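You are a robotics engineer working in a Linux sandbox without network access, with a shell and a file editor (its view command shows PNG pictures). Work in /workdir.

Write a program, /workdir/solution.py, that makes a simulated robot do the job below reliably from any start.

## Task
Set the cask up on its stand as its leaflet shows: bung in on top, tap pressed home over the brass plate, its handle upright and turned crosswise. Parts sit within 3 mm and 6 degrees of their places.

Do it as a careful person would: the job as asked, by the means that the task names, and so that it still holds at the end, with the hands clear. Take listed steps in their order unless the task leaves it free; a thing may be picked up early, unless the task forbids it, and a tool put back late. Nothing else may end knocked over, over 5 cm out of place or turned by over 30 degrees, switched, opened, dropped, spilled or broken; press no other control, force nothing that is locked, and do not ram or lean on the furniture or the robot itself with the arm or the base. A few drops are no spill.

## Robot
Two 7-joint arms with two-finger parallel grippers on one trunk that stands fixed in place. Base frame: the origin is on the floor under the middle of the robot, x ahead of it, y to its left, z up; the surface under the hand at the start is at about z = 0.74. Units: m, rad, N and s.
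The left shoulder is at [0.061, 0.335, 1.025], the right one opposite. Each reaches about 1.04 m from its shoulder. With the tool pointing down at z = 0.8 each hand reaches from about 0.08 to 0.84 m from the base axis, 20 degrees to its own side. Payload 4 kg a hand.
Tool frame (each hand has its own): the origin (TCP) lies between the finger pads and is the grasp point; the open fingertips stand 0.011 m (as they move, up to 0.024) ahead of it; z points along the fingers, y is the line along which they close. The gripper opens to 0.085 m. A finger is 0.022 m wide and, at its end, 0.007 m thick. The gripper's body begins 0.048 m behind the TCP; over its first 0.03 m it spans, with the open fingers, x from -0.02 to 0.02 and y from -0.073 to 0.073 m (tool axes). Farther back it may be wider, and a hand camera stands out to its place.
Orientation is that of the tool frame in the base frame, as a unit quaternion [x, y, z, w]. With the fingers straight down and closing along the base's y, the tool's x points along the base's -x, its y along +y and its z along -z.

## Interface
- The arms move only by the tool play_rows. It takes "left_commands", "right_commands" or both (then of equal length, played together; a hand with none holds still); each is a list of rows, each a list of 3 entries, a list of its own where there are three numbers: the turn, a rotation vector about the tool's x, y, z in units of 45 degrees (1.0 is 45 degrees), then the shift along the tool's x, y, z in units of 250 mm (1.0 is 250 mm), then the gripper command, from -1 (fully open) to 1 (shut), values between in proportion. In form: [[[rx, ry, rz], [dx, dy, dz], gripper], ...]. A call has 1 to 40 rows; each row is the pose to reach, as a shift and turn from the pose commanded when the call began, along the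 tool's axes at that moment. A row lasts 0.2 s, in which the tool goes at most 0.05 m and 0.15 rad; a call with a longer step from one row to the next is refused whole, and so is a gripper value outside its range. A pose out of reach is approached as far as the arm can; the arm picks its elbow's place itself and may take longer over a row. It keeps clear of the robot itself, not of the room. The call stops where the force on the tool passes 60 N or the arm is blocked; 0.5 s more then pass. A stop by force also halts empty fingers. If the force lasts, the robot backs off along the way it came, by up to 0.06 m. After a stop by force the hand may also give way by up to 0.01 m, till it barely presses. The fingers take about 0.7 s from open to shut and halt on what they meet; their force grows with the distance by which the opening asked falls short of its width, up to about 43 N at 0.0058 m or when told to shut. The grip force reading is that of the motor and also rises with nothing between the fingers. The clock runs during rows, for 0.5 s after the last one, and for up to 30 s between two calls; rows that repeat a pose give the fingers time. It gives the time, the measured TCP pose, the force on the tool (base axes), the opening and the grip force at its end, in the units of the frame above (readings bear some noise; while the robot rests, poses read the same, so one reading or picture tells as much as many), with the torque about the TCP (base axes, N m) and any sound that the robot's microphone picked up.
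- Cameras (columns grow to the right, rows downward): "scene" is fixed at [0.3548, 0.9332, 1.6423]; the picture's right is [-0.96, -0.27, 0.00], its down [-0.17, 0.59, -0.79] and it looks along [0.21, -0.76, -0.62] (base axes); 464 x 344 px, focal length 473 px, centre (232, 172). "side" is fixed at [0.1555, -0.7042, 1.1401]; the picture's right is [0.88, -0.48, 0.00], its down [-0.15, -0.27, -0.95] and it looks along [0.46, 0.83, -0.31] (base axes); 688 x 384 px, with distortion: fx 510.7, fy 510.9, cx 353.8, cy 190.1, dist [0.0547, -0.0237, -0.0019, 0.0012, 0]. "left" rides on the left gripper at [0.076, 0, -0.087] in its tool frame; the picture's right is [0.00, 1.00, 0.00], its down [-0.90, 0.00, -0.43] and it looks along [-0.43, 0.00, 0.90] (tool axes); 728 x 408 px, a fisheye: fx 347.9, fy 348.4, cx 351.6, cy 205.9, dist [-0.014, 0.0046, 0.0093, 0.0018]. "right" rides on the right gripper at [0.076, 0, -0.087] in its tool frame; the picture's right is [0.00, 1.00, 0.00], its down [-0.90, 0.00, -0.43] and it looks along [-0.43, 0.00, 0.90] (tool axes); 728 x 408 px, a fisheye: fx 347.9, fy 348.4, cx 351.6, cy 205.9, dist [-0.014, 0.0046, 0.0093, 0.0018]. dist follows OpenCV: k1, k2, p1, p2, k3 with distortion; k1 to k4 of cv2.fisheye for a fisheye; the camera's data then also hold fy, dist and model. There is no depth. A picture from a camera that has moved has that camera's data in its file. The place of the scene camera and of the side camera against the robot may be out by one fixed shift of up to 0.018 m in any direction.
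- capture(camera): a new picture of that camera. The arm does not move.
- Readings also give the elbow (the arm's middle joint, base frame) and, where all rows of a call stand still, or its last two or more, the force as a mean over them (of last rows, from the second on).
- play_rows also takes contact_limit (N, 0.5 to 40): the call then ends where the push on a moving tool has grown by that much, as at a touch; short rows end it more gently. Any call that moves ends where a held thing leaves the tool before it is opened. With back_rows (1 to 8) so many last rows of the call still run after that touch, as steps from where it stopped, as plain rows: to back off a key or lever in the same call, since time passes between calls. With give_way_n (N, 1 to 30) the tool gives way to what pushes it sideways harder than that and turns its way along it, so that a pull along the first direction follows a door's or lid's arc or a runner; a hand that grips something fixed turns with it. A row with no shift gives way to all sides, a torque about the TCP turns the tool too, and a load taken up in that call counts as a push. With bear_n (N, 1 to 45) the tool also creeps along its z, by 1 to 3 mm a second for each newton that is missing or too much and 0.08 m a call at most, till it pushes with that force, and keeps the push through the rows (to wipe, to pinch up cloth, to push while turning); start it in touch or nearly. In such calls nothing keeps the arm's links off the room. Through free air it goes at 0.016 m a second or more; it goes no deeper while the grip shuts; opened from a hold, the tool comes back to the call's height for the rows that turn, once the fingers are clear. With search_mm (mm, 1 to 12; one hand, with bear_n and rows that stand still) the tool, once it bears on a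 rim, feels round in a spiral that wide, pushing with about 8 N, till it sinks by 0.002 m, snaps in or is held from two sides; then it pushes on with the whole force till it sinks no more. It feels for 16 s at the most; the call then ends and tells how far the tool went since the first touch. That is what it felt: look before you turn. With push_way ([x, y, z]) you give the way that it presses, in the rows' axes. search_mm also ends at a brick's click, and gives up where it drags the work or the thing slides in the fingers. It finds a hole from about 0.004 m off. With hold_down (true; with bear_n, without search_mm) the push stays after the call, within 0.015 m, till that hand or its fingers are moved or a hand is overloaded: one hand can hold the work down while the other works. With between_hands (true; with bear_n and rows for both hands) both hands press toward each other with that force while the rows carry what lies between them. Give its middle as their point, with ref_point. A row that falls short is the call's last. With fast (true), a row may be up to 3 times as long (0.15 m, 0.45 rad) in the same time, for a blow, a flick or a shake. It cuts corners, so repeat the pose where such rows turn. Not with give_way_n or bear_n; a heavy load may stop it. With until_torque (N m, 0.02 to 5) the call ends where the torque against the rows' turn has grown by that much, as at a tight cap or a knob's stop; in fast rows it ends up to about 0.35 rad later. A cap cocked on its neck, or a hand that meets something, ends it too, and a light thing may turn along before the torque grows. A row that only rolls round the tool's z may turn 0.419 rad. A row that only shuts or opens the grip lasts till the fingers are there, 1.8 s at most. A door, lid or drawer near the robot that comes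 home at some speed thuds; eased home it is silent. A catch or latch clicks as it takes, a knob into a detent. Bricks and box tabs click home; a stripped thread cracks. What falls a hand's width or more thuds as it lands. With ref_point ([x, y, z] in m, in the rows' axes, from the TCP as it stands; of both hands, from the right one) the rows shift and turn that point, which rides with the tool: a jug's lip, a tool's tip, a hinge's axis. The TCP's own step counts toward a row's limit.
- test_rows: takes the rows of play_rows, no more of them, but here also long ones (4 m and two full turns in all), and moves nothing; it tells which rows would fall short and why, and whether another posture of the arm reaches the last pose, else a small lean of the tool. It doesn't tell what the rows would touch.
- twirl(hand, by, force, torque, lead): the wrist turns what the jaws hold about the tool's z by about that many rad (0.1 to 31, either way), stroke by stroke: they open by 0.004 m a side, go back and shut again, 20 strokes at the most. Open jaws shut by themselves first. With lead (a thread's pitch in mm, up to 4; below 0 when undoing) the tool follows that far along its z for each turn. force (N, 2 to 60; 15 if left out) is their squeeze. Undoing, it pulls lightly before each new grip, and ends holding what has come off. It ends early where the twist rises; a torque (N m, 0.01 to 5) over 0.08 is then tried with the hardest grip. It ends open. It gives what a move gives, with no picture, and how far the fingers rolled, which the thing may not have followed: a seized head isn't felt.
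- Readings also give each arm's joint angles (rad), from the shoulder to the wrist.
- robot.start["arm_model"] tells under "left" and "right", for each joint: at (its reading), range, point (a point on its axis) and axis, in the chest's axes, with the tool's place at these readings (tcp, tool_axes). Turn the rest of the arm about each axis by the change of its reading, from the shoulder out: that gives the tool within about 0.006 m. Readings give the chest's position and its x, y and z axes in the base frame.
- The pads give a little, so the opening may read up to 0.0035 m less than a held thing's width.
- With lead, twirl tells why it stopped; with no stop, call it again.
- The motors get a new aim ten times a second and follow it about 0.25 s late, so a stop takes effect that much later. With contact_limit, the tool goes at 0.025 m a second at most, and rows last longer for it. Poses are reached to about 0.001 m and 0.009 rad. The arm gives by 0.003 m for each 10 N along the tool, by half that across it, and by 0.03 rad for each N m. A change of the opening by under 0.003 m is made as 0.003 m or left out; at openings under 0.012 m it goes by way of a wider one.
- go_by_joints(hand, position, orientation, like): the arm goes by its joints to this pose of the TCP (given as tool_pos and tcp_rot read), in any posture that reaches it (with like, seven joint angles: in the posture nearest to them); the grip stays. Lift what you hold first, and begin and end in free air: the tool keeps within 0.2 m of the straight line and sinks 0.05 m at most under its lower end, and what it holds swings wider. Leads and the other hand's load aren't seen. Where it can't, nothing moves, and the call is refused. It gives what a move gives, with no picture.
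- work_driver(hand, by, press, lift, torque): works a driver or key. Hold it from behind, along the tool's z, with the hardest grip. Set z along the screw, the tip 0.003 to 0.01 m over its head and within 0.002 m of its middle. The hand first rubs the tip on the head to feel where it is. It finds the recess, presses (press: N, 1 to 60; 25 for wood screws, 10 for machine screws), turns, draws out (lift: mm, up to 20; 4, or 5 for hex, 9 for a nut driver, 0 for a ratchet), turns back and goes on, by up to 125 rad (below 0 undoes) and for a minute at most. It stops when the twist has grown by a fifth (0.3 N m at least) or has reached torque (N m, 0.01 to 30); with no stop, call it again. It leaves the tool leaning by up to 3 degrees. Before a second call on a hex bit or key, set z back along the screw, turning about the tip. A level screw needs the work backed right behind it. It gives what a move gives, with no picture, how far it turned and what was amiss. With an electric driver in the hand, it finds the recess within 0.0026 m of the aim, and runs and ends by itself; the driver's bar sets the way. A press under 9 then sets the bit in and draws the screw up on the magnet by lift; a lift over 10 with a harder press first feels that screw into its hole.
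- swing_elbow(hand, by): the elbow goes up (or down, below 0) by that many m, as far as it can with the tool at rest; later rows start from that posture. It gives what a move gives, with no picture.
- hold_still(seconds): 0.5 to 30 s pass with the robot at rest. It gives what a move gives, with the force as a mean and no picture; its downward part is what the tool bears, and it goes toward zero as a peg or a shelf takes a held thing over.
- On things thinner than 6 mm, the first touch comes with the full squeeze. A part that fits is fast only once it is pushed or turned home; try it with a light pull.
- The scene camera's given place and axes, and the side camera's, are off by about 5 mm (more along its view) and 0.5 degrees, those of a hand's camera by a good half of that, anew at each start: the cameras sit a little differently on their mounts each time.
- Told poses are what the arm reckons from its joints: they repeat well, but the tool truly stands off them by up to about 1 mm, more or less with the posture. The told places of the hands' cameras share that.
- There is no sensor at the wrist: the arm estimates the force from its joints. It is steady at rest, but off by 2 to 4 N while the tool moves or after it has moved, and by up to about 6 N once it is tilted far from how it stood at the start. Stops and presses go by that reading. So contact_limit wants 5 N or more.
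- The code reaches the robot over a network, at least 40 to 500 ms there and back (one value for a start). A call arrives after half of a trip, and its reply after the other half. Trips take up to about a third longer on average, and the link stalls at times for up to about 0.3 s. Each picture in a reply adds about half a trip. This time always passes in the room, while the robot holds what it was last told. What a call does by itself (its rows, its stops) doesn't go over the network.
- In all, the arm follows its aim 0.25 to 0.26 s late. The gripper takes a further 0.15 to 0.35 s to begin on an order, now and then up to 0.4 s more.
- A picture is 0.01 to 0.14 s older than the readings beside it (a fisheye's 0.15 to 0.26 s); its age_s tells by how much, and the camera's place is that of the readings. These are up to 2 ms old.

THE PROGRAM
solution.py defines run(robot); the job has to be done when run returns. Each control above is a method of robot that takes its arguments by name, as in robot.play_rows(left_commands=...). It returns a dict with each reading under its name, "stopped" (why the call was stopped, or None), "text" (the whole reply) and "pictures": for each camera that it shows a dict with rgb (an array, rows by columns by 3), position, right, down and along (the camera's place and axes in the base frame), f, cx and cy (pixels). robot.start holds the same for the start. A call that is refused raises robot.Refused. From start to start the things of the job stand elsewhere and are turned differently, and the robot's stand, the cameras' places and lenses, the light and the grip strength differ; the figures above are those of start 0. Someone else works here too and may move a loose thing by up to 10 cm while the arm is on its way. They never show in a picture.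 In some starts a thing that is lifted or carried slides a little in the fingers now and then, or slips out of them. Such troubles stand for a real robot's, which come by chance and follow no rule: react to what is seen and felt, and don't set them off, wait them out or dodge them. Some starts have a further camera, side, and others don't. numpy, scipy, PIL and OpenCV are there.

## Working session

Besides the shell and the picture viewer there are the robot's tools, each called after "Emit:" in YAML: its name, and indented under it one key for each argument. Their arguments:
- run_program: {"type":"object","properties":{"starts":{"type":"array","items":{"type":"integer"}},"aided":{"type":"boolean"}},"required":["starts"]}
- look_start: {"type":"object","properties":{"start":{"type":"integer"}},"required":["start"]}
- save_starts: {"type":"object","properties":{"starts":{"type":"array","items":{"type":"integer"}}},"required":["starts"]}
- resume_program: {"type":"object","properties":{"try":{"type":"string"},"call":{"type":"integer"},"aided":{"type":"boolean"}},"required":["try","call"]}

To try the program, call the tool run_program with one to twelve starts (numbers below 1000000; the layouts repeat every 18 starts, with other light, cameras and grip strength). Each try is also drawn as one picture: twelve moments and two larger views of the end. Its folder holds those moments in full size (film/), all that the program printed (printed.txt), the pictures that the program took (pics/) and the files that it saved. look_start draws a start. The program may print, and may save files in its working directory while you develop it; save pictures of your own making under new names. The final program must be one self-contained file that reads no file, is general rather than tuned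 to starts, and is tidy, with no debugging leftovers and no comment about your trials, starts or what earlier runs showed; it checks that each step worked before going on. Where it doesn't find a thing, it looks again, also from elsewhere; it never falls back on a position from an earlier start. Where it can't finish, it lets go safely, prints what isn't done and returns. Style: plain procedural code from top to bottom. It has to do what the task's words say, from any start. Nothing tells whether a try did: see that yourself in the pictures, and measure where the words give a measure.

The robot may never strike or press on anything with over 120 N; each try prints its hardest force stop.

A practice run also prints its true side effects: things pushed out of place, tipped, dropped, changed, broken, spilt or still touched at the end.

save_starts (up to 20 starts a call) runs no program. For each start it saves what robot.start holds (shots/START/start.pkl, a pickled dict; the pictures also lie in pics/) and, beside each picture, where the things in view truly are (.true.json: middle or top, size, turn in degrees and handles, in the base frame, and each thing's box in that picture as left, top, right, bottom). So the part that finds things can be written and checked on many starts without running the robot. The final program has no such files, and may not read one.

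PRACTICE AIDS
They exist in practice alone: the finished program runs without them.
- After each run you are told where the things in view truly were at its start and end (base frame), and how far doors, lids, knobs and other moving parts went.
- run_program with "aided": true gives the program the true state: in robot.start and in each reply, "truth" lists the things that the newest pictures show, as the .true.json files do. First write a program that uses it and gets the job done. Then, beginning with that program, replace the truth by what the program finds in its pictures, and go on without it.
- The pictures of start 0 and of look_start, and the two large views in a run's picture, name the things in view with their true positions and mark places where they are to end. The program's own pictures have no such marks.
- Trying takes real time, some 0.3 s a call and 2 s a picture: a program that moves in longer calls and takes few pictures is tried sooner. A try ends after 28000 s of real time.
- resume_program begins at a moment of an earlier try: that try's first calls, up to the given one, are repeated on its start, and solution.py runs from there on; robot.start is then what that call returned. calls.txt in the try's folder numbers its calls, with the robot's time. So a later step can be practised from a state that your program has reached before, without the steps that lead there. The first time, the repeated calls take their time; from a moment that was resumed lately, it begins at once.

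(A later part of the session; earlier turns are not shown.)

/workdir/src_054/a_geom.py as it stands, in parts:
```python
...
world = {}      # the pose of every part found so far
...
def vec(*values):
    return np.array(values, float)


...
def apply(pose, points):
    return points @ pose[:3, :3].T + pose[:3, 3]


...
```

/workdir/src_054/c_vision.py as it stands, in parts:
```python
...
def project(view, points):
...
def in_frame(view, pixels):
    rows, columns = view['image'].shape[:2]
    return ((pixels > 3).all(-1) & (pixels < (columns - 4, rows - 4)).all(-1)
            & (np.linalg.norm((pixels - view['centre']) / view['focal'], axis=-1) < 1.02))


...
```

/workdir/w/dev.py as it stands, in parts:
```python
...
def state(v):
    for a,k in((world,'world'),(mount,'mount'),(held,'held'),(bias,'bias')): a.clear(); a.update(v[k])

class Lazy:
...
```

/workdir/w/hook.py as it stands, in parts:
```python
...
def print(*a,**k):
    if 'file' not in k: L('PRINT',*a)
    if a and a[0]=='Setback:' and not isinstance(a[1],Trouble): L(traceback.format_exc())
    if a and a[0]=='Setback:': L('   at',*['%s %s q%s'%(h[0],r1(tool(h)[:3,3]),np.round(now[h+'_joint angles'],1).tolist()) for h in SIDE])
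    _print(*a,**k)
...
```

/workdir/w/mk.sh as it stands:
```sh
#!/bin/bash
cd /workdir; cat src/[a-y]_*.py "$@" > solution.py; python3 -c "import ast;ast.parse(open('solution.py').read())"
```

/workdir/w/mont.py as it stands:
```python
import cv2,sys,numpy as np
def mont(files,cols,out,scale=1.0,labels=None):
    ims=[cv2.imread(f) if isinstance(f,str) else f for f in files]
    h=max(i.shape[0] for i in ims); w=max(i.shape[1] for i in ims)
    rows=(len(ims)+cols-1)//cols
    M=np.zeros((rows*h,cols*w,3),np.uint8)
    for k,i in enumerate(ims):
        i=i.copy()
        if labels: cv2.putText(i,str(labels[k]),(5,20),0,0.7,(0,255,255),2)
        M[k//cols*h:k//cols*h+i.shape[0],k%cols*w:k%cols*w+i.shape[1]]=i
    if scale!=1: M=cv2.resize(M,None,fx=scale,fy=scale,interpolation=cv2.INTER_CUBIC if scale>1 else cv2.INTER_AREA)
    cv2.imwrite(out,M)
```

```bash
cd /workdir; grep -v "reach " runs/055_start53/log.txt | cut -c1-190 | head -70
```

```text
592   search bung: 0.00 (3 views, 2s)
592   refit bung v[0, 1, 2] False 0.16 d [0.0, 0.0, 0.0] [0.0, 0.0, 0.0] err [72.3, 35.1, 130.0] tilt 180
592   search bung: 0.78 (3 views, 10s)
592 plan bung 0s none
592 plan bung 0s none
592 plan bung 6s right open 48 hold [10.5, -0.0, -11.8] pick yaw -180 [-0.0, 30.0] goal yaw -180 [-0.0, -60.0]
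610   refit bung v[3] True 0.99 d [0.5, 0.4, 0.0] [-0.0, 0.1, -0.0] err [1.6, 0.4, 0.1] tilt 180
614   refit bung v[3, 4] True 0.88 d [0.7, -0.2, 1.0] [0.1, 0.0, -0.0] err [2.4, 0.1, 1.1] tilt 180
626   grip v[5] 0.56 1s w 31.6 d [-0.4, -0.0, 1.0] [-0.0, -8.7, 0.0] err [-1.7, 0.2, 1.5] tilt 90
635   advance right gone 4.4 of 12.0 lag [-0.1, 1.2, -4.4] F [0.6, 1.0, 7.7] moved [0.5, -0.6, -4.4]
642   refit bung v[6] True 0.94 d [3.4, 4.7, 0.1] [0.1, 0.2, -2.1] err [-1.1, 0.5, 0.1] tilt 90
642     !! 44 ['right hand out of reach, approached as far as the arm can: row 25 (row 25: joint 6, 7 at its end (1 is at the shoulder); short by 0.012 m and 0.087 ra']
649   joints right [2.6, -1.1, 0.8, 1.9, -2.0, -2.0, 3.1]
663 plan bung 1s none
663 plan bung 26s none
663 plan bung 1s right open 48 hold [14.9, -0.0, 6.3] pick yaw -182 [0.1, 0.2] goal yaw -30 [0.0, -0.0]
688   refit bung v[7] True 1.00 d [1.9, 0.3, -0.1] [0.0, 0.4, -0.3] err [0.8, 0.7, 0.0] tilt 90
692   refit bung v[7, 8] True 0.97 d [-0.1, 0.0, 0.1] [0.0, 0.1, 0.2] err [0.7, 0.7, 0.1] tilt 90
706   grip v[9] 0.44 1s w 31.1 d [-0.5, 0.0, -2.6] [-0.0, -2.8, 0.0] err [-1.3, 1.5, 3.8] tilt 89
711   advance right gone 2.3 of 12.0 lag [-0.3, -0.5, -6.0] F [-1.2, -0.6, 11.6] moved [0.3, 0.6, -2.3]
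717   refit bung v[10] True 0.82 d [1.2, -0.0, -0.0] [-0.0, -0.0, -0.2] err [0.8, 0.7, -0.0] tilt 90
722 plan bung 2s right open 48 hold [10.5, -0.0, 24.4] pick yaw -210 [-30.2, -51.9] goal yaw -0 [0.7, -30.1]
734   refit bung v[11] True 0.90 d [-0.7, -0.0, -0.1] [-0.1, -0.2, 0.3] err [0.1, 0.7, -0.1] tilt 90
737   refit bung v[11, 12] True 0.89 d [-0.2, 0.1, -0.0] [0.0, 0.0, -0.3] err [-0.0, 0.8, -0.1] tilt 90
753   joints right [0.0, 0.9, -1.2, 1.0, 0.8, 1.7, 1.0]
761   refit cask v[13] True 1.00 d [-0.4, -0.3, 0.0] [-0.3, 0.3, 0.0] err [0.5, 0.7, 0.4] tilt 90
761   grip v[13] 0.45 1s w 31.1 d [-0.5, -0.1, -0.3] [0.0, 0.0, -0.0] err [-0.6, 0.9, 0.4] tilt 0
771   refit cask v[13, 14] True 0.96 d [0.3, 0.3, -0.3] [0.1, -0.3, -0.1] err [0.7, 1.0, 0.1] tilt 90
772   refit cask v[15] True 0.98 d [0.5, 0.4, -0.0] [-0.0, 0.0, 0.0] err [1.2, 1.4, 0.0] tilt 90
772   grip v[14, 15] 0.80 1s w 31.1 d [0.6, -0.0, 3.7] [-0.0, 0.3, 0.0] err [1.0, 0.8, -0.3] tilt 1
784   advance right gone 10.2 of 20.0 lag [-0.1, -0.4, -5.3] F [0.5, 2.0, 6.0] moved [0.2, 0.8, -10.2]
799   refit plinth v[16, 17] False 0.00 d [0.0, 0.0, 0.0] [0.0, 0.0, 0.0] err [0.8, 0.5, -0.1] tilt 0
799   refit cask v[16, 17] True 0.96 d [-0.4, -0.1, 0.4] [-0.8, 0.2, 0.1] err [0.3, 0.9, 0.5] tilt 90
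799   refit bung v[16, 17] True 0.76 d [-0.2, -0.5, 7.4] [-0.1, -0.1, -0.0] err [0.1, 0.6, 0.8] tilt 2
799 SEATED bung B [559, 151] y-90 | cask[29, 0, 848] y-90 t90 tap[-49, 0, 848] y-90 t90 hand[-58, 0, 852] y-91 t0 bung[29, 0, 909] y79 t2
833 BUNG pressed, max F 47.1
851   refit plinth v[18, 19] True 0.98 d [0.4, 0.1, 0.1] [-0.0, 0.0, 0.0] err [1.2, 0.6, -0.1] tilt 0
851   refit cask v[18, 19] True 0.94 d [1.4, 0.1, 0.0] [-0.0, -0.0, 0.1] err [0.8, 0.0, 0.5] tilt 90
851   refit tap v[18, 19] True 0.85 d [0.4, 0.3, -0.2] [0.8, -0.1, -0.0] err [0.7, 1.1, 0.2] tilt 90
851 SEATED tap B [559, 151] y-90 | cask[30, 1, 848] y-90 t90 tap[-48, 0, 848] y-90 t90 hand[-57, 0, 852] y-91 t0 bung[30, 0, 902] y79 t1
851   refit handle v[18, 19] True 0.97 d [0.4, -0.1, -0.9] [-0.1, -0.2, -0.3] err [0.4, 0.9, -0.8] tilt 0
851 SEATED handle B [559, 151] y-90 | cask[30, 1, 848] y-90 t90 tap[-48, 0, 848] y-90 t90 hand[-57, 0, 852] y-91 t0 bung[30, 0, 902] y79 t1
851   refit bung v[18, 19] True 0.77 d [0.6, -0.7, -1.2] [0.2, -0.0, 0.0] err [1.3, 0.5, -0.7] tilt 1
851 SEATED bung B [559, 151] y-90 | cask[30, 1, 848] y-90 t90 tap[-48, 0, 848] y-90 t90 hand[-57, 0, 852] y-91 t0 bung[30, 0, 902] y79 t1
851 MISFIT tap 0.4 mm 0.1 deg [0.0, 0.3, -0.2]
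851 MISFIT handle 0.4 mm 0.3 deg [0.4, -0.1, -0.0]
851 MISFIT bung 0.6 mm 0.5 deg [0.6, 0.0, 0.0]
851 MISFIT cask 0.8 mm 0.5 deg [-0.4, 0.4, 0.6]
851 PRINT dict_keys(['first cradle', 'second cradle', 'cask', 'tap', 'handle', 'bung']) ['bung', 'bung']
```

```bash
cd /workdir; w/mk.sh w/hook.py; awk 'length>120' src/*.py | head
```

```text
(no output)
```

Emit:
run_program:
  starts: [55,56,57,58,59,60,61,64,65,66,67,68]
  aided: true

```text
start 55: the program ran to its end; ended at 735 s after 570 calls; force stops 0; side effects: none; picture: runs/056_start55/film.png
truly, at the start (base frame, m): cask cradle middle [0.489, -0.2, 0.781], turned -90.0 degrees; cask cradle middle [0.564, -0.2, 0.781], turned -90.0 degrees; small oak cask middle [0.459, 0.22, 0.803], turned -90.0 degrees; tap handle middle [0.478, -0.32, 0.775], turned -168.0 degrees; wooden bung middle [0.472, -0.116, 0.765], turned -151.0 degrees; wooden cask tap middle [0.37, -0.16, 0.761], turned -90.0 degrees; cask plinth middle [0.459, 0.0, 0.759], turned -90.0 degrees; cask work board middle [0.459, 0.0, 0.756], turned -90.0 degrees; cask leaflet middle [0.775, 0.044, 0.873], turned -82.0 degrees
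truly, at the end (base frame, m): cask cradle middle [0.448, 0.002, 0.786], turned -90.0 degrees; cask cradle middle [0.529, 0.001, 0.786], turned -90.0 degrees; small oak cask middle [0.489, 0.001, 0.848], turned -90.0 degrees; tap handle middle [0.401, 0.002, 0.852], turned -90.0 degrees; wooden bung middle [0.489, 0.001, 0.902], turned -17.0 degrees; wooden cask tap middle [0.411, 0.002, 0.848], turned -90.0 degrees; sealed tea tin middle [0.504, 0.745, 0.751], turned -90.0 degrees; chocolate carton middle [0.384, 0.745, 0.75], turned -90.0 degrees; cask plinth middle [0.459, 0.001, 0.759], turned -90.0 degrees
Setback: the cask does not sit right
Setback: the tap is not where it was
Setback: the cask does not sit right
The cask is set up.
735 s robot, 740 s real, done 6 setbacks ['cask', 'tap', 'cask']

start 56: the program ran to its end; ended at 580 s after 428 calls; force stops 0; side effects: none; picture: runs/056_start56/film.png
truly, at the start (base frame, m): cask cradle middle [0.489, -0.15, 0.781], turned -90.0 degrees; cask cradle middle [0.564, -0.15, 0.781], turned -90.0 degrees; small oak cask middle [0.459, 0.27, 0.803], turned -90.0 degrees; tap handle middle [0.397, -0.345, 0.765], turned 135.0 degrees; wooden bung middle [0.446, -0.26, 0.765], turned 144.0 degrees; wooden cask tap middle [0.37, -0.11, 0.761], turned -90.0 degrees; cask plinth middle [0.459, 0.05, 0.759], turned -90.0 degrees; cask leaflet middle [0.748, 0.17, 0.873], turned -91.0 degrees; cask work board middle [0.459, 0.05, 0.756], turned -90.0 degrees
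truly, at the end (base frame, m): cask cradle middle [0.449, 0.051, 0.786], turned -90.0 degrees; cask cradle middle [0.529, 0.051, 0.786], turned -90.0 degrees; small oak cask middle [0.488, 0.051, 0.848], turned -90.0 degrees; tap handle middle [0.401, 0.051, 0.852], turned -91.0 degrees; wooden bung middle [0.488, 0.052, 0.902], turned -126.0 degrees; wooden cask tap middle [0.41, 0.051, 0.848], turned -90.0 degrees
The cask is set up.
580 s robot, 608 s real, done 6 setbacks []

start 57: the program ran to its end; ended at 604 s after 440 calls; force stops 0; side effects: none; picture: runs/056_start57/film.png
truly, at the start (base frame, m): cask cradle middle [0.539, -0.15, 0.781], turned -90.0 degrees; cask cradle middle [0.614, -0.15, 0.781], turned -90.0 degrees; small oak cask middle [0.509, 0.27, 0.803], turned -90.0 degrees; tap handle middle [0.543, -0.302, 0.775], turned -5.0 degrees; wooden bung middle [0.596, -0.27, 0.765], turned 85.0 degrees; wooden cask tap middle [0.42, -0.11, 0.761], turned -90.0 degrees; cask plinth middle [0.509, 0.05, 0.759], turned -90.0 degrees; cask work board middle [0.509, 0.05, 0.756], turned -90.0 degrees
truly, at the end (base frame, m): cask cradle middle [0.499, 0.051, 0.786], turned -90.0 degrees; cask cradle middle [0.579, 0.051, 0.786], turned -90.0 degrees; small oak cask middle [0.539, 0.051, 0.848], turned -90.0 degrees; tap handle middle [0.452, 0.051, 0.852], turned 89.0 degrees; wooden bung middle [0.539, 0.051, 0.902], turned 131.0 degrees; wooden cask tap middle [0.461, 0.051, 0.848], turned -90.0 degrees
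Setback: the tap is not where it was
The cask is set up.
604 s robot, 608 s real, done 6 setbacks ['tap']

start 58: the program ran to its end; ended at 857 s after 660 calls; force stops 0; side effects: none; picture: runs/056_start58/film.png
truly, at the start (base frame, m): cask cradle middle [0.589, -0.2, 0.781], turned -90.0 degrees; cask cradle middle [0.664, -0.2, 0.781], turned -90.0 degrees; small oak cask middle [0.559, 0.22, 0.803], turned -90.0 degrees; tap handle middle [0.732, -0.173, 0.765], turned -171.0 degrees; wooden bung middle [0.519, -0.279, 0.765], turned -152.0 degrees; wooden cask tap middle [0.47, -0.16, 0.761], turned -90.0 degrees; cask plinth middle [0.559, 0.0, 0.759], turned -90.0 degrees; cask work board middle [0.559, 0.0, 0.756], turned -90.0 degrees; cask leaflet middle [0.932, 0.056, 0.873], turned -102.0 degrees
truly, at the end (base frame, m): cask cradle middle [0.549, 0.001, 0.786], turned -90.0 degrees; cask cradle middle [0.63, 0.001, 0.786], turned -90.0 degrees; small oak cask middle [0.59, 0.001, 0.848], turned -90.0 degrees; tap handle middle [0.502, 0.002, 0.852], turned -91.0 degrees; wooden bung middle [0.59, 0.001, 0.902], turned -96.0 degrees; wooden cask tap middle [0.511, 0.002, 0.848], turned -90.0 degrees; chocolate carton middle [0.484, 0.745, 0.75], turned -90.0 degrees
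Setback: the cask does not sit right
Setback: the cask does not sit right
Setback: the handle does not sit right
Setback: the right arm was stopped: stopped in row 9 (right hand): the held thing left the tool; the commanded pose is now the measured one
Setback: the cask does not sit right
The cask is set up.
857 s robot, 826 s real, done 6 setbacks ['cask', 'cask', 'handle', 'bung', 'cask']

start 59: the program ran to its end; ended at 619 s after 444 calls; force stops 0; side effects: none; picture: runs/056_start59/film.png
truly, at the start (base frame, m): cask cradle middle [0.489, -0.15, 0.781], turned -90.0 degrees; cask cradle middle [0.564, -0.15, 0.781], turned -90.0 degrees; small oak cask middle [0.459, 0.27, 0.803], turned -90.0 degrees; tap handle middle [0.607, -0.23, 0.756], turned -87.0 degrees; wooden bung middle [0.341, -0.278, 0.765], turned -14.0 degrees; wooden cask tap middle [0.37, -0.11, 0.761], turned -90.0 degrees; cask plinth middle [0.459, 0.05, 0.759], turned -90.0 degrees; cask work board middle [0.459, 0.05, 0.756], turned -90.0 degrees; cask leaflet middle [0.828, 0.113, 0.873], turned -85.0 degrees
truly, at the end (base frame, m): cask cradle middle [0.449, 0.051, 0.786], turned -90.0 degrees; cask cradle middle [0.529, 0.05, 0.786], turned -90.0 degrees; small oak cask middle [0.489, 0.05, 0.848], turned -90.0 degrees; tap handle middle [0.402, 0.051, 0.852], turned 90.0 degrees; wooden bung middle [0.489, 0.049, 0.902], turned 31.0 degrees; wooden cask tap middle [0.411, 0.051, 0.848], turned -90.0 degrees
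Setback: the cask is not where it was
The cask is set up.
619 s robot, 706 s real, done 6 setbacks ['cask']

start 60: the program ran to its end; ended at 558 s after 414 calls; force stops 0; side effects: none; picture: runs/056_start60/film.png
truly, at the start (base frame, m): cask cradle middle [0.589, -0.2, 0.781], turned -90.0 degrees; cask cradle middle [0.664, -0.2, 0.781], turned -90.0 degrees; small oak cask middle [0.559, 0.22, 0.803], turned -90.0 degrees; tap handle middle [0.453, -0.258, 0.775], turned -153.0 degrees; wooden bung middle [0.417, -0.205, 0.765], turned -74.0 degrees; wooden cask tap middle [0.47, -0.16, 0.761], turned -90.0 degrees; cask plinth middle [0.559, 0.0, 0.759], turned -90.0 degrees; cask work board middle [0.559, 0.0, 0.756], turned -90.0 degrees
truly, at the end (base frame, m): cask cradle middle [0.549, 0.002, 0.786], turned -90.0 degrees; cask cradle middle [0.629, 0.002, 0.786], turned -90.0 degrees; small oak cask middle [0.589, 0.002, 0.848], turned -90.0 degrees; tap handle middle [0.501, 0.002, 0.852], turned -91.0 degrees; wooden bung middle [0.588, 0.003, 0.902], turned -28.0 degrees; wooden cask tap middle [0.511, 0.001, 0.848], turned -90.0 degrees; chocolate carton middle [0.484, 0.745, 0.75], turned -90.0 degrees
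The cask is set up.
558 s robot, 581 s real, done 6 setbacks []

start 61: the program ran to its end; ended at 743 s after 547 calls; force stops 0; side effects: none; picture: runs/056_start61/film.png
truly, at the start (base frame, m): cask cradle middle [0.539, -0.15, 0.781], turned -90.0 degrees; cask cradle middle [0.614, -0.15, 0.781], turned -90.0 degrees; small oak cask middle [0.509, 0.27, 0.803], turned -90.0 degrees; tap handle middle [0.554, -0.23, 0.775], turned 157.0 degrees; wooden bung middle [0.345, -0.153, 0.765], turned 37.0 degrees; wooden cask tap middle [0.42, -0.11, 0.761], turned -90.0 degrees; cask plinth middle [0.509, 0.05, 0.759], turned -90.0 degrees; cask work board middle [0.509, 0.05, 0.756], turned -90.0 degrees; cask leaflet middle [0.842, -0.033, 0.873], turned -81.0 degrees
truly, at the end (base frame, m): cask cradle middle [0.498, 0.052, 0.786], turned -90.0 degrees; cask cradle middle [0.579, 0.052, 0.786], turned -90.0 degrees; small oak cask middle [0.538, 0.052, 0.848], turned -90.0 degrees; tap handle middle [0.451, 0.051, 0.852], turned -89.0 degrees; wooden bung middle [0.539, 0.052, 0.902], turned 81.0 degrees; wooden cask tap middle [0.46, 0.052, 0.848], turned -90.0 degrees
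Setback: the cask does not sit right
Setback: the cask does not sit right
The cask is set up.
743 s robot, 760 s real, done 6 setbacks ['cask', 'cask']

start 64: the program ran to its end; ended at 760 s after 494 calls; force stops 0; side effects: none; picture: runs/056_start64/film.png
truly, at the start (base frame, m): cask cradle middle [0.589, -0.05, 0.781], turned -90.0 degrees; cask cradle middle [0.664, -0.05, 0.781], turned -90.0 degrees; small oak cask middle [0.559, 0.37, 0.803], turned -90.0 degrees; tap handle middle [0.572, -0.169, 0.775], turned 127.0 degrees; wooden bung middle [0.436, -0.174, 0.765], turned 91.0 degrees; wooden cask tap middle [0.47, -0.01, 0.761], turned -90.0 degrees; cask plinth middle [0.559, 0.15, 0.759], turned -90.0 degrees; cask work board middle [0.559, 0.15, 0.756], turned -90.0 degrees
truly, at the end (base frame, m): cask cradle middle [0.549, 0.151, 0.786], turned -90.0 degrees; cask cradle middle [0.629, 0.151, 0.786], turned -90.0 degrees; small oak cask middle [0.589, 0.151, 0.848], turned -90.0 degrees; tap handle middle [0.501, 0.152, 0.852], turned -92.0 degrees; wooden bung middle [0.588, 0.151, 0.902], turned -89.0 degrees; wooden cask tap middle [0.51, 0.152, 0.848], turned -90.0 degrees; cask plinth middle [0.559, 0.151, 0.759], turned -90.0 degrees; cask work board middle [0.559, 0.15, 0.756], turned -90.0 degrees
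Setback: the cask is not where it was
Setback: the cask does not sit right
The cask is set up.
759 s robot, 809 s real, done 6 setbacks ['cask', 'cask']

start 65: the program ran to its end; ended at 786 s after 531 calls; force stops 0; side effects: none; picture: runs/056_start65/film.png
truly, at the start (base frame, m): cask cradle middle [0.439, -0.2, 0.781], turned -90.0 degrees; cask cradle middle [0.514, -0.2, 0.781], turned -90.0 degrees; small oak cask middle [0.409, 0.22, 0.803], turned -90.0 degrees; tap handle middle [0.456, -0.345, 0.775], turned 94.0 degrees; wooden bung middle [0.553, -0.231, 0.765], turned 73.0 degrees; wooden cask tap middle [0.32, -0.16, 0.761], turned -90.0 degrees; cask plinth middle [0.409, 0.0, 0.759], turned -90.0 degrees; cask work board middle [0.409, 0.0, 0.756], turned -90.0 degrees; cask leaflet middle [0.718, -0.095, 0.873], turned -84.0 degrees
truly, at the end (base frame, m): cask cradle middle [0.399, 0.001, 0.786], turned -90.0 degrees; cask cradle middle [0.479, 0.001, 0.786], turned -90.0 degrees; small oak cask middle [0.438, 0.001, 0.848], turned -90.0 degrees; tap handle middle [0.351, 0.001, 0.852], turned -91.0 degrees; wooden bung middle [0.438, 0.003, 0.902], turned 117.0 degrees; wooden cask tap middle [0.36, 0.001, 0.848], turned -90.0 degrees; cask leaflet middle [0.718, -0.095, 0.873], turned -84.0 degrees; sealed tea tin middle [0.454, 0.745, 0.751], turned -90.0 degrees
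Setback: the cask does not sit right
Setback: the cask does not sit right
The cask is set up.
786 s robot, 817 s real, done 6 setbacks ['cask', 'cask']

start 66: the program ran to its end; ended at 730 s after 486 calls; force stops 0; side effects: none; picture: runs/056_start66/film.png
truly, at the start (base frame, m): cask cradle middle [0.489, -0.1, 0.781], turned -90.0 degrees; cask cradle middle [0.564, -0.1, 0.781], turned -90.0 degrees; small oak cask middle [0.459, 0.32, 0.803], turned -90.0 degrees; tap handle middle [0.329, -0.17, 0.775], turned 121.0 degrees; wooden bung middle [0.381, -0.01, 0.765], turned -136.0 degrees; wooden cask tap middle [0.37, -0.06, 0.761], turned -90.0 degrees; cask plinth middle [0.459, 0.1, 0.759], turned -90.0 degrees; cask work board middle [0.459, 0.1, 0.756], turned -90.0 degrees
truly, at the end (base frame, m): cask cradle middle [0.448, 0.101, 0.786], turned -90.0 degrees; cask cradle middle [0.529, 0.101, 0.786], turned -90.0 degrees; small oak cask middle [0.488, 0.101, 0.848], turned -90.0 degrees; tap handle middle [0.4, 0.101, 0.852], turned -90.0 degrees; wooden bung middle [0.488, 0.1, 0.902], turned -91.0 degrees; wooden cask tap middle [0.409, 0.102, 0.848], turned -90.0 degrees; cask plinth middle [0.458, 0.101, 0.759], turned -90.0 degrees
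Setback: the cask does not sit right
The cask is set up.
730 s robot, 735 s real, done 6 setbacks ['cask']

start 67: the program ran to its end; ended at 682 s after 444 calls; force stops 0; side effects: none; picture: runs/056_start67/film.png
truly, at the start (base frame, m): cask cradle middle [0.589, -0.15, 0.781], turned -90.0 degrees; cask cradle middle [0.664, -0.15, 0.781], turned -90.0 degrees; small oak cask middle [0.559, 0.27, 0.803], turned -90.0 degrees; tap handle middle [0.629, -0.234, 0.775], turned -56.0 degrees; wooden bung middle [0.664, -0.056, 0.765], turned 64.0 degrees; wooden cask tap middle [0.47, -0.11, 0.761], turned -90.0 degrees; cask plinth middle [0.559, 0.05, 0.759], turned -90.0 degrees; cask work board middle [0.559, 0.05, 0.756], turned -90.0 degrees; cask leaflet middle [0.894, -0.018, 0.873], turned -99.0 degrees
truly, at the end (base frame, m): cask cradle middle [0.549, 0.051, 0.786], turned -90.0 degrees; cask cradle middle [0.629, 0.051, 0.786], turned -90.0 degrees; small oak cask middle [0.59, 0.051, 0.848], turned -90.0 degrees; tap handle middle [0.503, 0.051, 0.852], turned 89.0 degrees; wooden bung middle [0.589, 0.051, 0.902], turned -71.0 degrees; wooden cask tap middle [0.512, 0.051, 0.848], turned -90.0 degrees
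Setback: the cask is not where it was
The cask is set up.
682 s robot, 660 s real, done 6 setbacks ['cask']

start 68: the program ran to its end; ended at 840 s after 489 calls; force stops 0; side effects: none; picture: runs/056_start68/film.png
truly, at the start (base frame, m): cask cradle middle [0.589, -0.05, 0.781], turned -90.0 degrees; cask cradle middle [0.664, -0.05, 0.781], turned -90.0 degrees; small oak cask middle [0.559, 0.37, 0.803], turned -90.0 degrees; tap handle middle [0.415, 0.026, 0.775], turned 164.0 degrees; wooden bung middle [0.444, -0.203, 0.765], turned 86.0 degrees; wooden cask tap middle [0.47, -0.01, 0.761], turned -90.0 degrees; cask plinth middle [0.559, 0.15, 0.759], turned -90.0 degrees; cask work board middle [0.559, 0.15, 0.756], turned -90.0 degrees
truly, at the end (base frame, m): cask cradle middle [0.549, 0.151, 0.786], turned -90.0 degrees; cask cradle middle [0.629, 0.151, 0.786], turned -90.0 degrees; small oak cask middle [0.588, 0.151, 0.848], turned -90.0 degrees; tap handle middle [0.501, 0.15, 0.852], turned -89.0 degrees; wooden bung middle [0.588, 0.149, 0.901], turned -94.0 degrees; wooden cask tap middle [0.51, 0.151, 0.848], turned -90.0 degrees; cask plinth middle [0.559, 0.15, 0.759], turned -90.0 degrees; cask work board middle [0.559, 0.15, 0.756], turned -90.0 degrees
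Setback: the cask does not sit right
The cask is set up.
840 s robot, 776 s real, done 6 setbacks ['cask']
```

```bash
cd /workdir; for r in runs/056_*; do echo "== $r"; grep -h "MISFIT cask\|PRINT Setback\|PRESS\|BUNG\|ARM \|!!" $r/log.txt | grep -v "heard" | cut -c1-150; done | head -170
```

```text
== runs/056_start55
101     ARM left 21 mm in stand_by<line_up<insert
199 MISFIT cask 226.1 mm 0.5 deg [-29.5, 219.8, -44.4]
199 MISFIT cask 226.1 mm 0.5 deg [-29.5, 219.8, -44.4]
243 MISFIT cask 4.2 mm 0.3 deg [0.3, -0.6, 4.2]
252 MISFIT cask 0.8 mm 1.8 deg [0.3, -0.7, 0.3]
252 PRINT Setback: the cask does not sit right
264 MISFIT cask 0.8 mm 1.8 deg [0.3, -0.7, 0.3]
264 MISFIT cask 0.8 mm 1.8 deg [0.3, -0.7, 0.3]
297 MISFIT cask 4.2 mm 0.5 deg [-0.3, -0.3, 4.2]
306 MISFIT cask 0.2 mm 1.2 deg [-0.1, 0.1, -0.1]
318 PRINT Setback: the tap is not where it was
463 PRESS snap True forces [(-28, 36), (-31, 36), (-4, 6), (-4, 6), (-1, 4)] cap ([105, 43], [42, 45])
500 MISFIT cask 0.5 mm 1.7 deg [0.5, 0.2, 0.1]
526     ARM left 25 mm in stand_by<line_up<insert
640 BUNG pressed, max F 33.6
658 MISFIT cask 0.4 mm 2.9 deg [0.0, 0.4, 0.1]
658 PRINT Setback: the cask does not sit right
664 MISFIT cask 0.4 mm 2.9 deg [0.0, 0.4, 0.1]
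664 MISFIT cask 0.4 mm 2.9 deg [0.0, 0.4, 0.1]
697 MISFIT cask 4.0 mm 0.5 deg [0.1, -0.4, 4.0]
706 MISFIT cask 0.4 mm 0.5 deg [-0.2, -0.1, -0.3]
729 MISFIT cask 0.3 mm 0.6 deg [0.2, -0.0, 0.2]
== runs/056_start56
106     ARM left 20 mm in stand_by<line_up<insert
160     ARM left 32 mm in stand_by<line_up<insert
179     ARM left 30 mm in park<fit_part<next_step<attempt
196 MISFIT cask 225.8 mm 0.5 deg [-29.8, 219.5, -44.2]
196 MISFIT cask 225.8 mm 0.5 deg [-29.8, 219.5, -44.2]
240 MISFIT cask 4.5 mm 1.1 deg [-0.7, 0.7, 4.4]
250 MISFIT cask 1.2 mm 0.7 deg [-0.9, 0.7, -0.1]
379 PRESS snap True forces [(-34, 37), (-40, 38), (-6, 4), (-5, 3), (-1, 0)] cap ([105, 41], [42, 44])
414 MISFIT cask 0.1 mm 0.9 deg [-0.1, -0.1, 0.0]
442     ARM left 29 mm in stand_by<line_up<insert
556 BUNG pressed, max F 34.3
575 MISFIT cask 0.4 mm 0.7 deg [0.0, -0.4, -0.0]
== runs/056_start57
98     ARM left 20 mm in stand_by<line_up<insert
117     ARM left 19 mm in park<fit_part<next_step<attempt
172     ARM left 34 mm in park<fit_part<next_step<attempt
191 MISFIT cask 225.8 mm 0.4 deg [-29.8, 219.4, -44.1]
191 MISFIT cask 225.8 mm 0.4 deg [-29.8, 219.4, -44.1]
235 MISFIT cask 4.5 mm 0.9 deg [-0.9, 0.5, 4.4]
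245 MISFIT cask 0.8 mm 1.2 deg [-0.6, -0.4, -0.3]
258 PRINT Setback: the tap is not where it was
398     !! 293 ['stopped in row 2 (left hand): the held thing left the tool; the commanded pose is now the measured one']
400 PRESS snap True forces [(-25, 30), (-27, 32), (-5, 6), (-5, 5), (0, 1)] cap ([78, 46], [39, 43])
437 MISFIT cask 0.3 mm 0.6 deg [-0.2, -0.1, 0.0]
464     ARM left 24 mm in stand_by<line_up<insert
577 BUNG pressed, max F 35.7
598 MISFIT cask 0.4 mm 0.5 deg [0.3, -0.2, 0.2]
== runs/056_start58
102     ARM left 15 mm in stand_by<line_up<insert
123     ARM left 11 mm in park<fit_part<next_step<attempt
163     ARM left 25 mm in stand_by<line_up<insert
182     ARM left 27 mm in park<fit_part<next_step<attempt
201 MISFIT cask 226.1 mm 0.4 deg [-30.3, 219.6, -44.5]
201 MISFIT cask 226.1 mm 0.4 deg [-30.3, 219.6, -44.5]
247 MISFIT cask 4.4 mm 0.8 deg [-0.0, -0.5, 4.4]
257 MISFIT cask 0.4 mm 0.7 deg [0.1, -0.4, 0.0]
376 PRESS snap True forces [(-20, 20), (-24, 26), (-4, 6), (-5, 5), (-2, 0)] cap ([67, 47], [41, 40])
416 MISFIT cask 0.6 mm 2.7 deg [-0.5, 0.3, 0.2]
416 PRINT Setback: the cask does not sit right
422 MISFIT cask 0.6 mm 2.7 deg [-0.5, 0.3, 0.2]
422 MISFIT cask 0.6 mm 2.7 deg [-0.5, 0.3, 0.2]
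457 MISFIT cask 4.0 mm 1.6 deg [0.1, -0.4, 3.9]
468 MISFIT cask 0.4 mm 2.3 deg [-0.2, -0.2, -0.2]
468 PRINT Setback: the cask does not sit right
478 MISFIT cask 0.4 mm 2.3 deg [-0.2, -0.2, -0.2]
478 MISFIT cask 0.4 mm 2.3 deg [-0.2, -0.2, -0.2]
514 MISFIT cask 4.0 mm 0.3 deg [-0.5, 0.2, 4.0]
525 MISFIT cask 0.4 mm 1.5 deg [-0.3, 0.1, -0.1]
592 PRINT Setback: the handle does not sit right
642 PRINT Setback: the right arm was stopped: stopped in row 9 (right hand): the held thing left the tool; the commanded pose is now the measured one
691     ARM left 33 mm in stand_by<line_up<insert
708     ARM left 33 mm in park<fit_part<next_step<attempt
754 BUNG pressed, max F 45.8
775 MISFIT cask 0.3 mm 3.7 deg [0.2, 0.1, 0.1]
775 PRINT Setback: the cask does not sit right
782 MISFIT cask 0.3 mm 3.7 deg [0.2, 0.1, 0.1]
782 MISFIT cask 0.3 mm 3.7 deg [0.2, 0.1, 0.1]
817 MISFIT cask 3.8 mm 0.2 deg [-0.1, 0.2, 3.8]
827 MISFIT cask 0.3 mm 0.1 deg [0.3, -0.2, -0.0]
850 MISFIT cask 0.5 mm 0.5 deg [0.5, 0.0, 0.3]
== runs/056_start59
109     ARM left 21 mm in stand_by<line_up<insert
201 MISFIT cask 226.6 mm 0.1 deg [-30.2, 220.0, -45.2]
201 MISFIT cask 226.6 mm 0.1 deg [-30.2, 220.0, -45.2]
209 PRINT Setback: the cask is not where it was
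236 MISFIT cask 224.8 mm 3.1 deg [3.5, 220.2, -45.2]
236 MISFIT cask 224.8 mm 3.1 deg [3.5, 220.2, -45.2]
283 MISFIT cask 3.9 mm 0.8 deg [-0.5, 0.0, 3.9]
293 MISFIT cask 1.1 mm 0.4 deg [-0.8, -0.7, -0.3]
410     !! 300 ['stopped in row 10 (left hand): the held thing left the tool; the commanded pose is now the measured one']
416 PRESS snap True forces [(-34, 38), (-37, 38), (-1, 2), (-1, 3), (-1, 2)] cap ([95, 47], [42, 43])
450 MISFIT cask 0.3 mm 0.8 deg [-0.1, 0.2, 0.2]
596 BUNG pressed, max F 35.9
614 MISFIT cask 0.6 mm 1.9 deg [0.5, -0.1, 0.4]
== runs/056_start60
99     ARM left 24 mm in stand_by<line_up<insert
117     ARM left 17 mm in park<fit_part<next_step<attempt
155     ARM left 25 mm in stand_by<line_up<insert
173     ARM left 30 mm in park<fit_part<next_step<attempt
191 MISFIT cask 226.2 mm 0.3 deg [-30.4, 219.7, -44.6]
191 MISFIT cask 226.2 mm 0.3 deg [-30.4, 219.7, -44.6]
234 MISFIT cask 3.8 mm 1.0 deg [-0.1, -0.3, 3.7]
243 MISFIT cask 1.3 mm 0.3 deg [-0.4, -1.1, -0.5]
361 PRESS snap True forces [(-30, 34), (-31, 36), (-4, 8), (-4, 8), (-2, 4)] cap ([64, 49], [41, 40])
400 MISFIT cask 1.0 mm 0.2 deg [-0.2, 0.6, 0.8]
422     ARM left 25 mm in stand_by<line_up<insert
534 BUNG pressed, max F 34.5
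553 MISFIT cask 0.9 mm 1.0 deg [-0.4, 0.5, 0.7]
== runs/056_start61
104     ARM left 20 mm in stand_by<line_up<insert
124     ARM left 29 mm in park<fit_part<next_step<attempt
189     ARM left 34 mm in park<fit_part<next_step<attempt
209 MISFIT cask 226.4 mm 0.2 deg [-30.1, 219.9, -44.5]
209 MISFIT cask 226.4 mm 0.2 deg [-30.1, 219.9, -44.5]
256 MISFIT cask 4.0 mm 0.7 deg [0.5, 1.4, 3.7]
266 MISFIT cask 0.7 mm 2.4 deg [0.3, -0.5, -0.3]
266 PRINT Setback: the cask does not sit right
277 MISFIT cask 0.7 mm 2.4 deg [0.3, -0.5, -0.3]
277 MISFIT cask 0.7 mm 2.4 deg [0.3, -0.5, -0.3]
312 MISFIT cask 4.2 mm 1.5 deg [0.1, -0.1, 4.2]
323 MISFIT cask 0.6 mm 0.9 deg [0.4, 0.3, -0.3]
449 PRESS snap True forces [(-25, 29), (-28, 32), (-7, 9), (-6, 9), (-4, 5)] cap ([81, 45], [39, 43])
488 MISFIT cask 0.2 mm 2.3 deg [0.2, -0.0, 0.0]
517     ARM left 27 mm in stand_by<line_up<insert
583     ARM left 34 mm in stand_by<line_up<insert
598     ARM left 35 mm in park<fit_part<next_step<attempt
639 BUNG pressed, max F 32.5
658 MISFIT cask 0.4 mm 4.0 deg [-0.3, 0.2, 0.2]
658 PRINT Setback: the cask does not sit right
665 MISFIT cask 0.4 mm 4.0 deg [-0.3, 0.2, 0.2]
665 MISFIT cask 0.4 mm 4.0 deg [-0.3, 0.2, 0.2]
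701 MISFIT cask 3.7 mm 0.2 deg [-0.2, 0.4, 3.7]
713 MISFIT cask 0.5 mm 0.1 deg [-0.1, 0.5, -0.0]
736 MISFIT cask 0.2 mm 0.6 deg [-0.1, 0.2, -0.1]
== runs/056_start64
122     ARM left 35 mm in stand_by<line_up<insert
186     ARM left 22 mm in stand_by<line_up<insert
208     ARM left 17 mm in park<fit_part<next_step<attempt
229 MISFIT cask 227.0 mm 0.3 deg [-30.8, 220.4, -44.8]
229 MISFIT cask 227.0 mm 0.3 deg [-30.8, 220.4, -44.8]
238 PRINT Setback: the cask is not where it was
266 MISFIT cask 225.0 mm 3.1 deg [14.7, 220.2, -43.8]
266 MISFIT cask 225.0 mm 3.1 deg [14.7, 220.2, -43.8]
321 MISFIT cask 3.9 mm 1.2 deg [0.2, 0.0, 3.9]
333 MISFIT cask 1.2 mm 2.3 deg [1.2, -0.3, -0.1]
333 PRINT Setback: the cask does not sit right
344 MISFIT cask 1.2 mm 2.3 deg [1.2, -0.3, -0.1]
344 MISFIT cask 1.2 mm 2.3 deg [1.2, -0.3, -0.1]
385 MISFIT cask 4.2 mm 1.2 deg [-0.5, 0.3, 4.2]
396 MISFIT cask 1.0 mm 1.3 deg [-0.5, -0.8, 0.3]
531 PRESS snap True forces [(-29, 32), (-33, 36), (-6, 8), (-6, 7), (-3, 4)] cap ([58, 49], [48, 37])
569 MISFIT cask 1.2 mm 1.2 deg [-0.8, 0.6, 0.6]
602     ARM left 30 mm in stand_by<line_up<insert
737 BUNG pressed, max F 33.0
754 MISFIT cask 0.9 mm 0.6 deg [-0.7, 0.4, 0.5]
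== runs/056_start65
0     !! 1 ['right hand out of reach, approached as far as the arm can: row 10 (row 10: joint 6, 7 at its end (1 is at the shoulder); short by 0.004 m
136     ARM left 21 mm in stand_by<line_up<insert
205     ARM left 31 mm in stand_by<line_up<insert
229     ARM left 32 mm in park<fit_part<next_step<attempt
250 MISFIT cask 225.5 mm 0.5 deg [-29.4, 219.3, -43.9]
250 MISFIT cask 225.5 mm 0.5 deg [-29.4, 219.3, -43.9]
301 MISFIT cask 4.7 mm 1.1 deg [0.2, -0.9, 4.6]
311 MISFIT cask 1.1 mm 2.1 deg [0.4, -1.0, 0.1]
311 PRINT Setback: the cask does not sit right
322 MISFIT cask 1.1 mm 2.1 deg [0.4, -1.0, 0.1]
```

```bash
cd /workdir; cat > w/t35.py <<'EOF'
exec(open('/workdir/w/dev.py').read())
best=None
for run in ('056_start55','056_start65','056_start56','056_start66'):
    R=Lazy(run); state(R[11])
    for i in range(11):
        v=R[i]; C=apply(world['leaflet'],vec((0,0.21,0),(0,-0.21,0),(0.1345,-0.21,0.265),(0.1345,0.21,0.265)))
        q=project(v,C); n=in_frame(v,q).sum(); a=cv2.contourArea(q.astype(np.float32))
        print(run,i,n,int(a)) if n>=3 else None
EOF
python3 w/t35.py; ls w/*leaf* 2>/dev/null; grep -h SEATED runs/056_start61/log.txt runs/056_start58/log.txt runs/056_start55/log.txt | cut -c1-170
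```

```text
056_start55 5 3 45719
056_start65 2 3 43351
056_start65 5 3 49833
056_start56 2 3 48273
056_start66 2 3 40350
056_start66 5 3 43141
138 SEATED first cradle B [509, 50] y-90 | 
205 SEATED second cradle B [509, 50] y-90 | 
402 SEATED tap B [509, 51] y-90 | cask[33, 0, 848] y-90 t90 tap[-47, 0, 847] y-91 t93
488 SEATED tap B [509, 51] y-90 | cask[29, 0, 848] y-91 t90 tap[-49, 1, 848] y-91 t90
552 SEATED handle B [509, 51] y-90 | cask[29, 0, 848] y-91 t90 tap[-49, 1, 848] y-91 t90 hand[-58, 1, 852] y-92 t1
611 SEATED bung B [509, 51] y-90 | cask[29, 0, 848] y-90 t90 tap[-49, 1, 848] y-90 t90 hand[-58, 1, 852] y-90 t1 bung[29, 4, 911] y81 t3
658 SEATED tap B [509, 51] y-90 | cask[29, 1, 848] y-90 t90 tap[-49, 1, 848] y-90 t90 hand[-58, 0, 852] y-89 t3 bung[30, 5, 902] y82 t1
658 SEATED handle B [509, 51] y-90 | cask[29, 1, 848] y-90 t90 tap[-49, 1, 848] y-90 t90 hand[-58, 0, 852] y-89 t3 bung[30, 5, 902] y82 t1
658 SEATED bung B [509, 51] y-90 | cask[29, 1, 848] y-90 t90 tap[-49, 1, 848] y-90 t90 hand[-58, 0, 852] y-89 t3 bung[30, 5, 902] y82 t1
736 SEATED tap B [509, 51] y-90 | cask[29, 1, 848] y-90 t90 tap[-49, 1, 848] y-90 t90 hand[-58, 0, 852] y-89 t2 bung[30, 1, 902] y81 t4
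736 SEATED handle B [509, 51] y-90 | cask[29, 1, 848] y-90 t90 tap[-49, 1, 848] y-90 t90 hand[-58, 0, 852] y-89 t2 bung[30, 1, 902] y81 t4
736 SEATED bung B [509, 51] y-90 | cask[29, 1, 848] y-90 t90 tap[-49, 1, 848] y-90 t90 hand[-58, 0, 852] y-89 t2 bung[30, 1, 902] y81 t4
135 SEATED first cradle B [559, 0] y-90 | 
197 SEATED second cradle B [559, 0] y-90 | 
333 SEATED tap B [559, 1] y-90 | cask[32, 0, 848] y-91 t90 tap[-48, 0, 847] y-91 t93
416 SEATED tap B [559, 1] y-90 | cask[29, 0, 848] y-90 t90 tap[-49, 1, 848] y-90 t90
592 SEATED handle B [559, 1] y-90 | cask[29, 0, 848] y-91 t90 tap[-49, 1, 848] y-91 t90 hand[-58, 1, 852] y-91 t1
620 SEATED handle B [559, 1] y-90 | cask[29, 0, 848] y-91 t90 tap[-49, 1, 848] y-91 t90 hand[-58, 1, 852] y-91 t1
721 SEATED bung B [559, 1] y-90 | cask[30, 0, 848] y-90 t90 tap[-48, 1, 848] y-90 t90 hand[-58, 1, 852] y-91 t1 bung[30, 4, 908] y-96 t3
775 SEATED tap B [559, 1] y-90 | cask[30, 0, 848] y-90 t90 tap[-48, 0, 848] y-90 t90 hand[-57, 1, 852] y-90 t2 bung[31, 4, 901] y-96 t4
775 SEATED handle B [559, 1] y-90 | cask[30, 0, 848] y-90 t90 tap[-48, 0, 848] y-90 t90 hand[-57, 1, 852] y-90 t2 bung[31, 4, 901] y-96 t4
775 SEATED bung B [559, 1] y-90 | cask[30, 0, 848] y-90 t90 tap[-48, 0, 848] y-90 t90 hand[-57, 1, 852] y-90 t2 bung[31, 4, 901] y-96 t4
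850 SEATED tap B [559, 1] y-90 | cask[31, 0, 848] y-90 t90 tap[-48, 1, 848] y-90 t90 hand[-57, 1, 852] y-91 t2 bung[31, 0, 902] y-96 t0
850 SEATED handle B [559, 1] y-90 | cask[31, 0, 848] y-90 t90 tap[-48, 1, 848] y-90 t90 hand[-57, 1, 852] y-91 t2 bung[31, 0, 902] y-96 t0
850 SEATED bung B [559, 1] y-90 | cask[31, 0, 848] y-90 t90 tap[-48, 1, 848] y-90 t90 hand[-57, 1, 852] y-91 t2 bung[31, 0, 902] y-96 t0
134 SEATED first cradle B [459, 0] y-90 | 
196 SEATED second cradle B [459, 0] y-90 | 
413 SEATED tap B [459, 0] y-90 | cask[32, 0, 848] y-91 t90 tap[-48, 1, 847] y-90 t93
500 SEATED tap B [459, 1] y-90 | cask[30, 0, 848] y-90 t90 tap[-48, 0, 848] y-90 t90
558 SEATED handle B [459, 1] y-90 | cask[29, 0, 848] y-90 t90 tap[-49, 0, 848] y-90 t90 hand[-58, 1, 852] y-90 t1
616 SEATED bung B [459, 1] y-90 | cask[29, 0, 848] y-90 t90 tap[-49, 0, 848] y-90 t90 hand[-58, 1, 852] y-90 t2 bung[30, 3, 907] y-16 t2
658 SEATED tap B [459, 1] y-90 | cask[30, 0, 848] y-90 t90 tap[-48, 0, 848] y-90 t90 hand[-58, 1, 852] y-90 t2 bung[30, 3, 901] y-16 t3
658 SEATED handle B [459, 1] y-90 | cask[30, 0, 848] y-90 t90 tap[-48, 0, 848] y-90 t90 hand[-58, 1, 852] y-90 t2 bung[30, 3, 901] y-16 t3
658 SEATED bung B [459, 1] y-90 | cask[30, 0, 848] y-90 t90 tap[-48, 0, 848] y-90 t90 hand[-58, 1, 852] y-90 t2 bung[30, 3, 901] y-16 t3
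729 SEATED tap B [459, 1] y-90 | cask[30, 0, 848] y-90 t90 tap[-48, 1, 848] y-90 t90 hand[-58, 1, 852] y-90 t1 bung[30, 0, 902] y-17 t0
729 SEATED handle B [459, 1] y-90 | cask[30, 0, 848] y-90 t90 tap[-48, 1, 848] y-90 t90 hand[-58, 1, 852] y-90 t1 bung[30, 0, 902] y-17 t0
729 SEATED bung B [459, 1] y-90 | cask[30, 0, 848] y-90 t90 tap[-48, 1, 848] y-90 t90 hand[-58, 1, 852] y-90 t1 bung[30, 0, 902] y-17 t0
```

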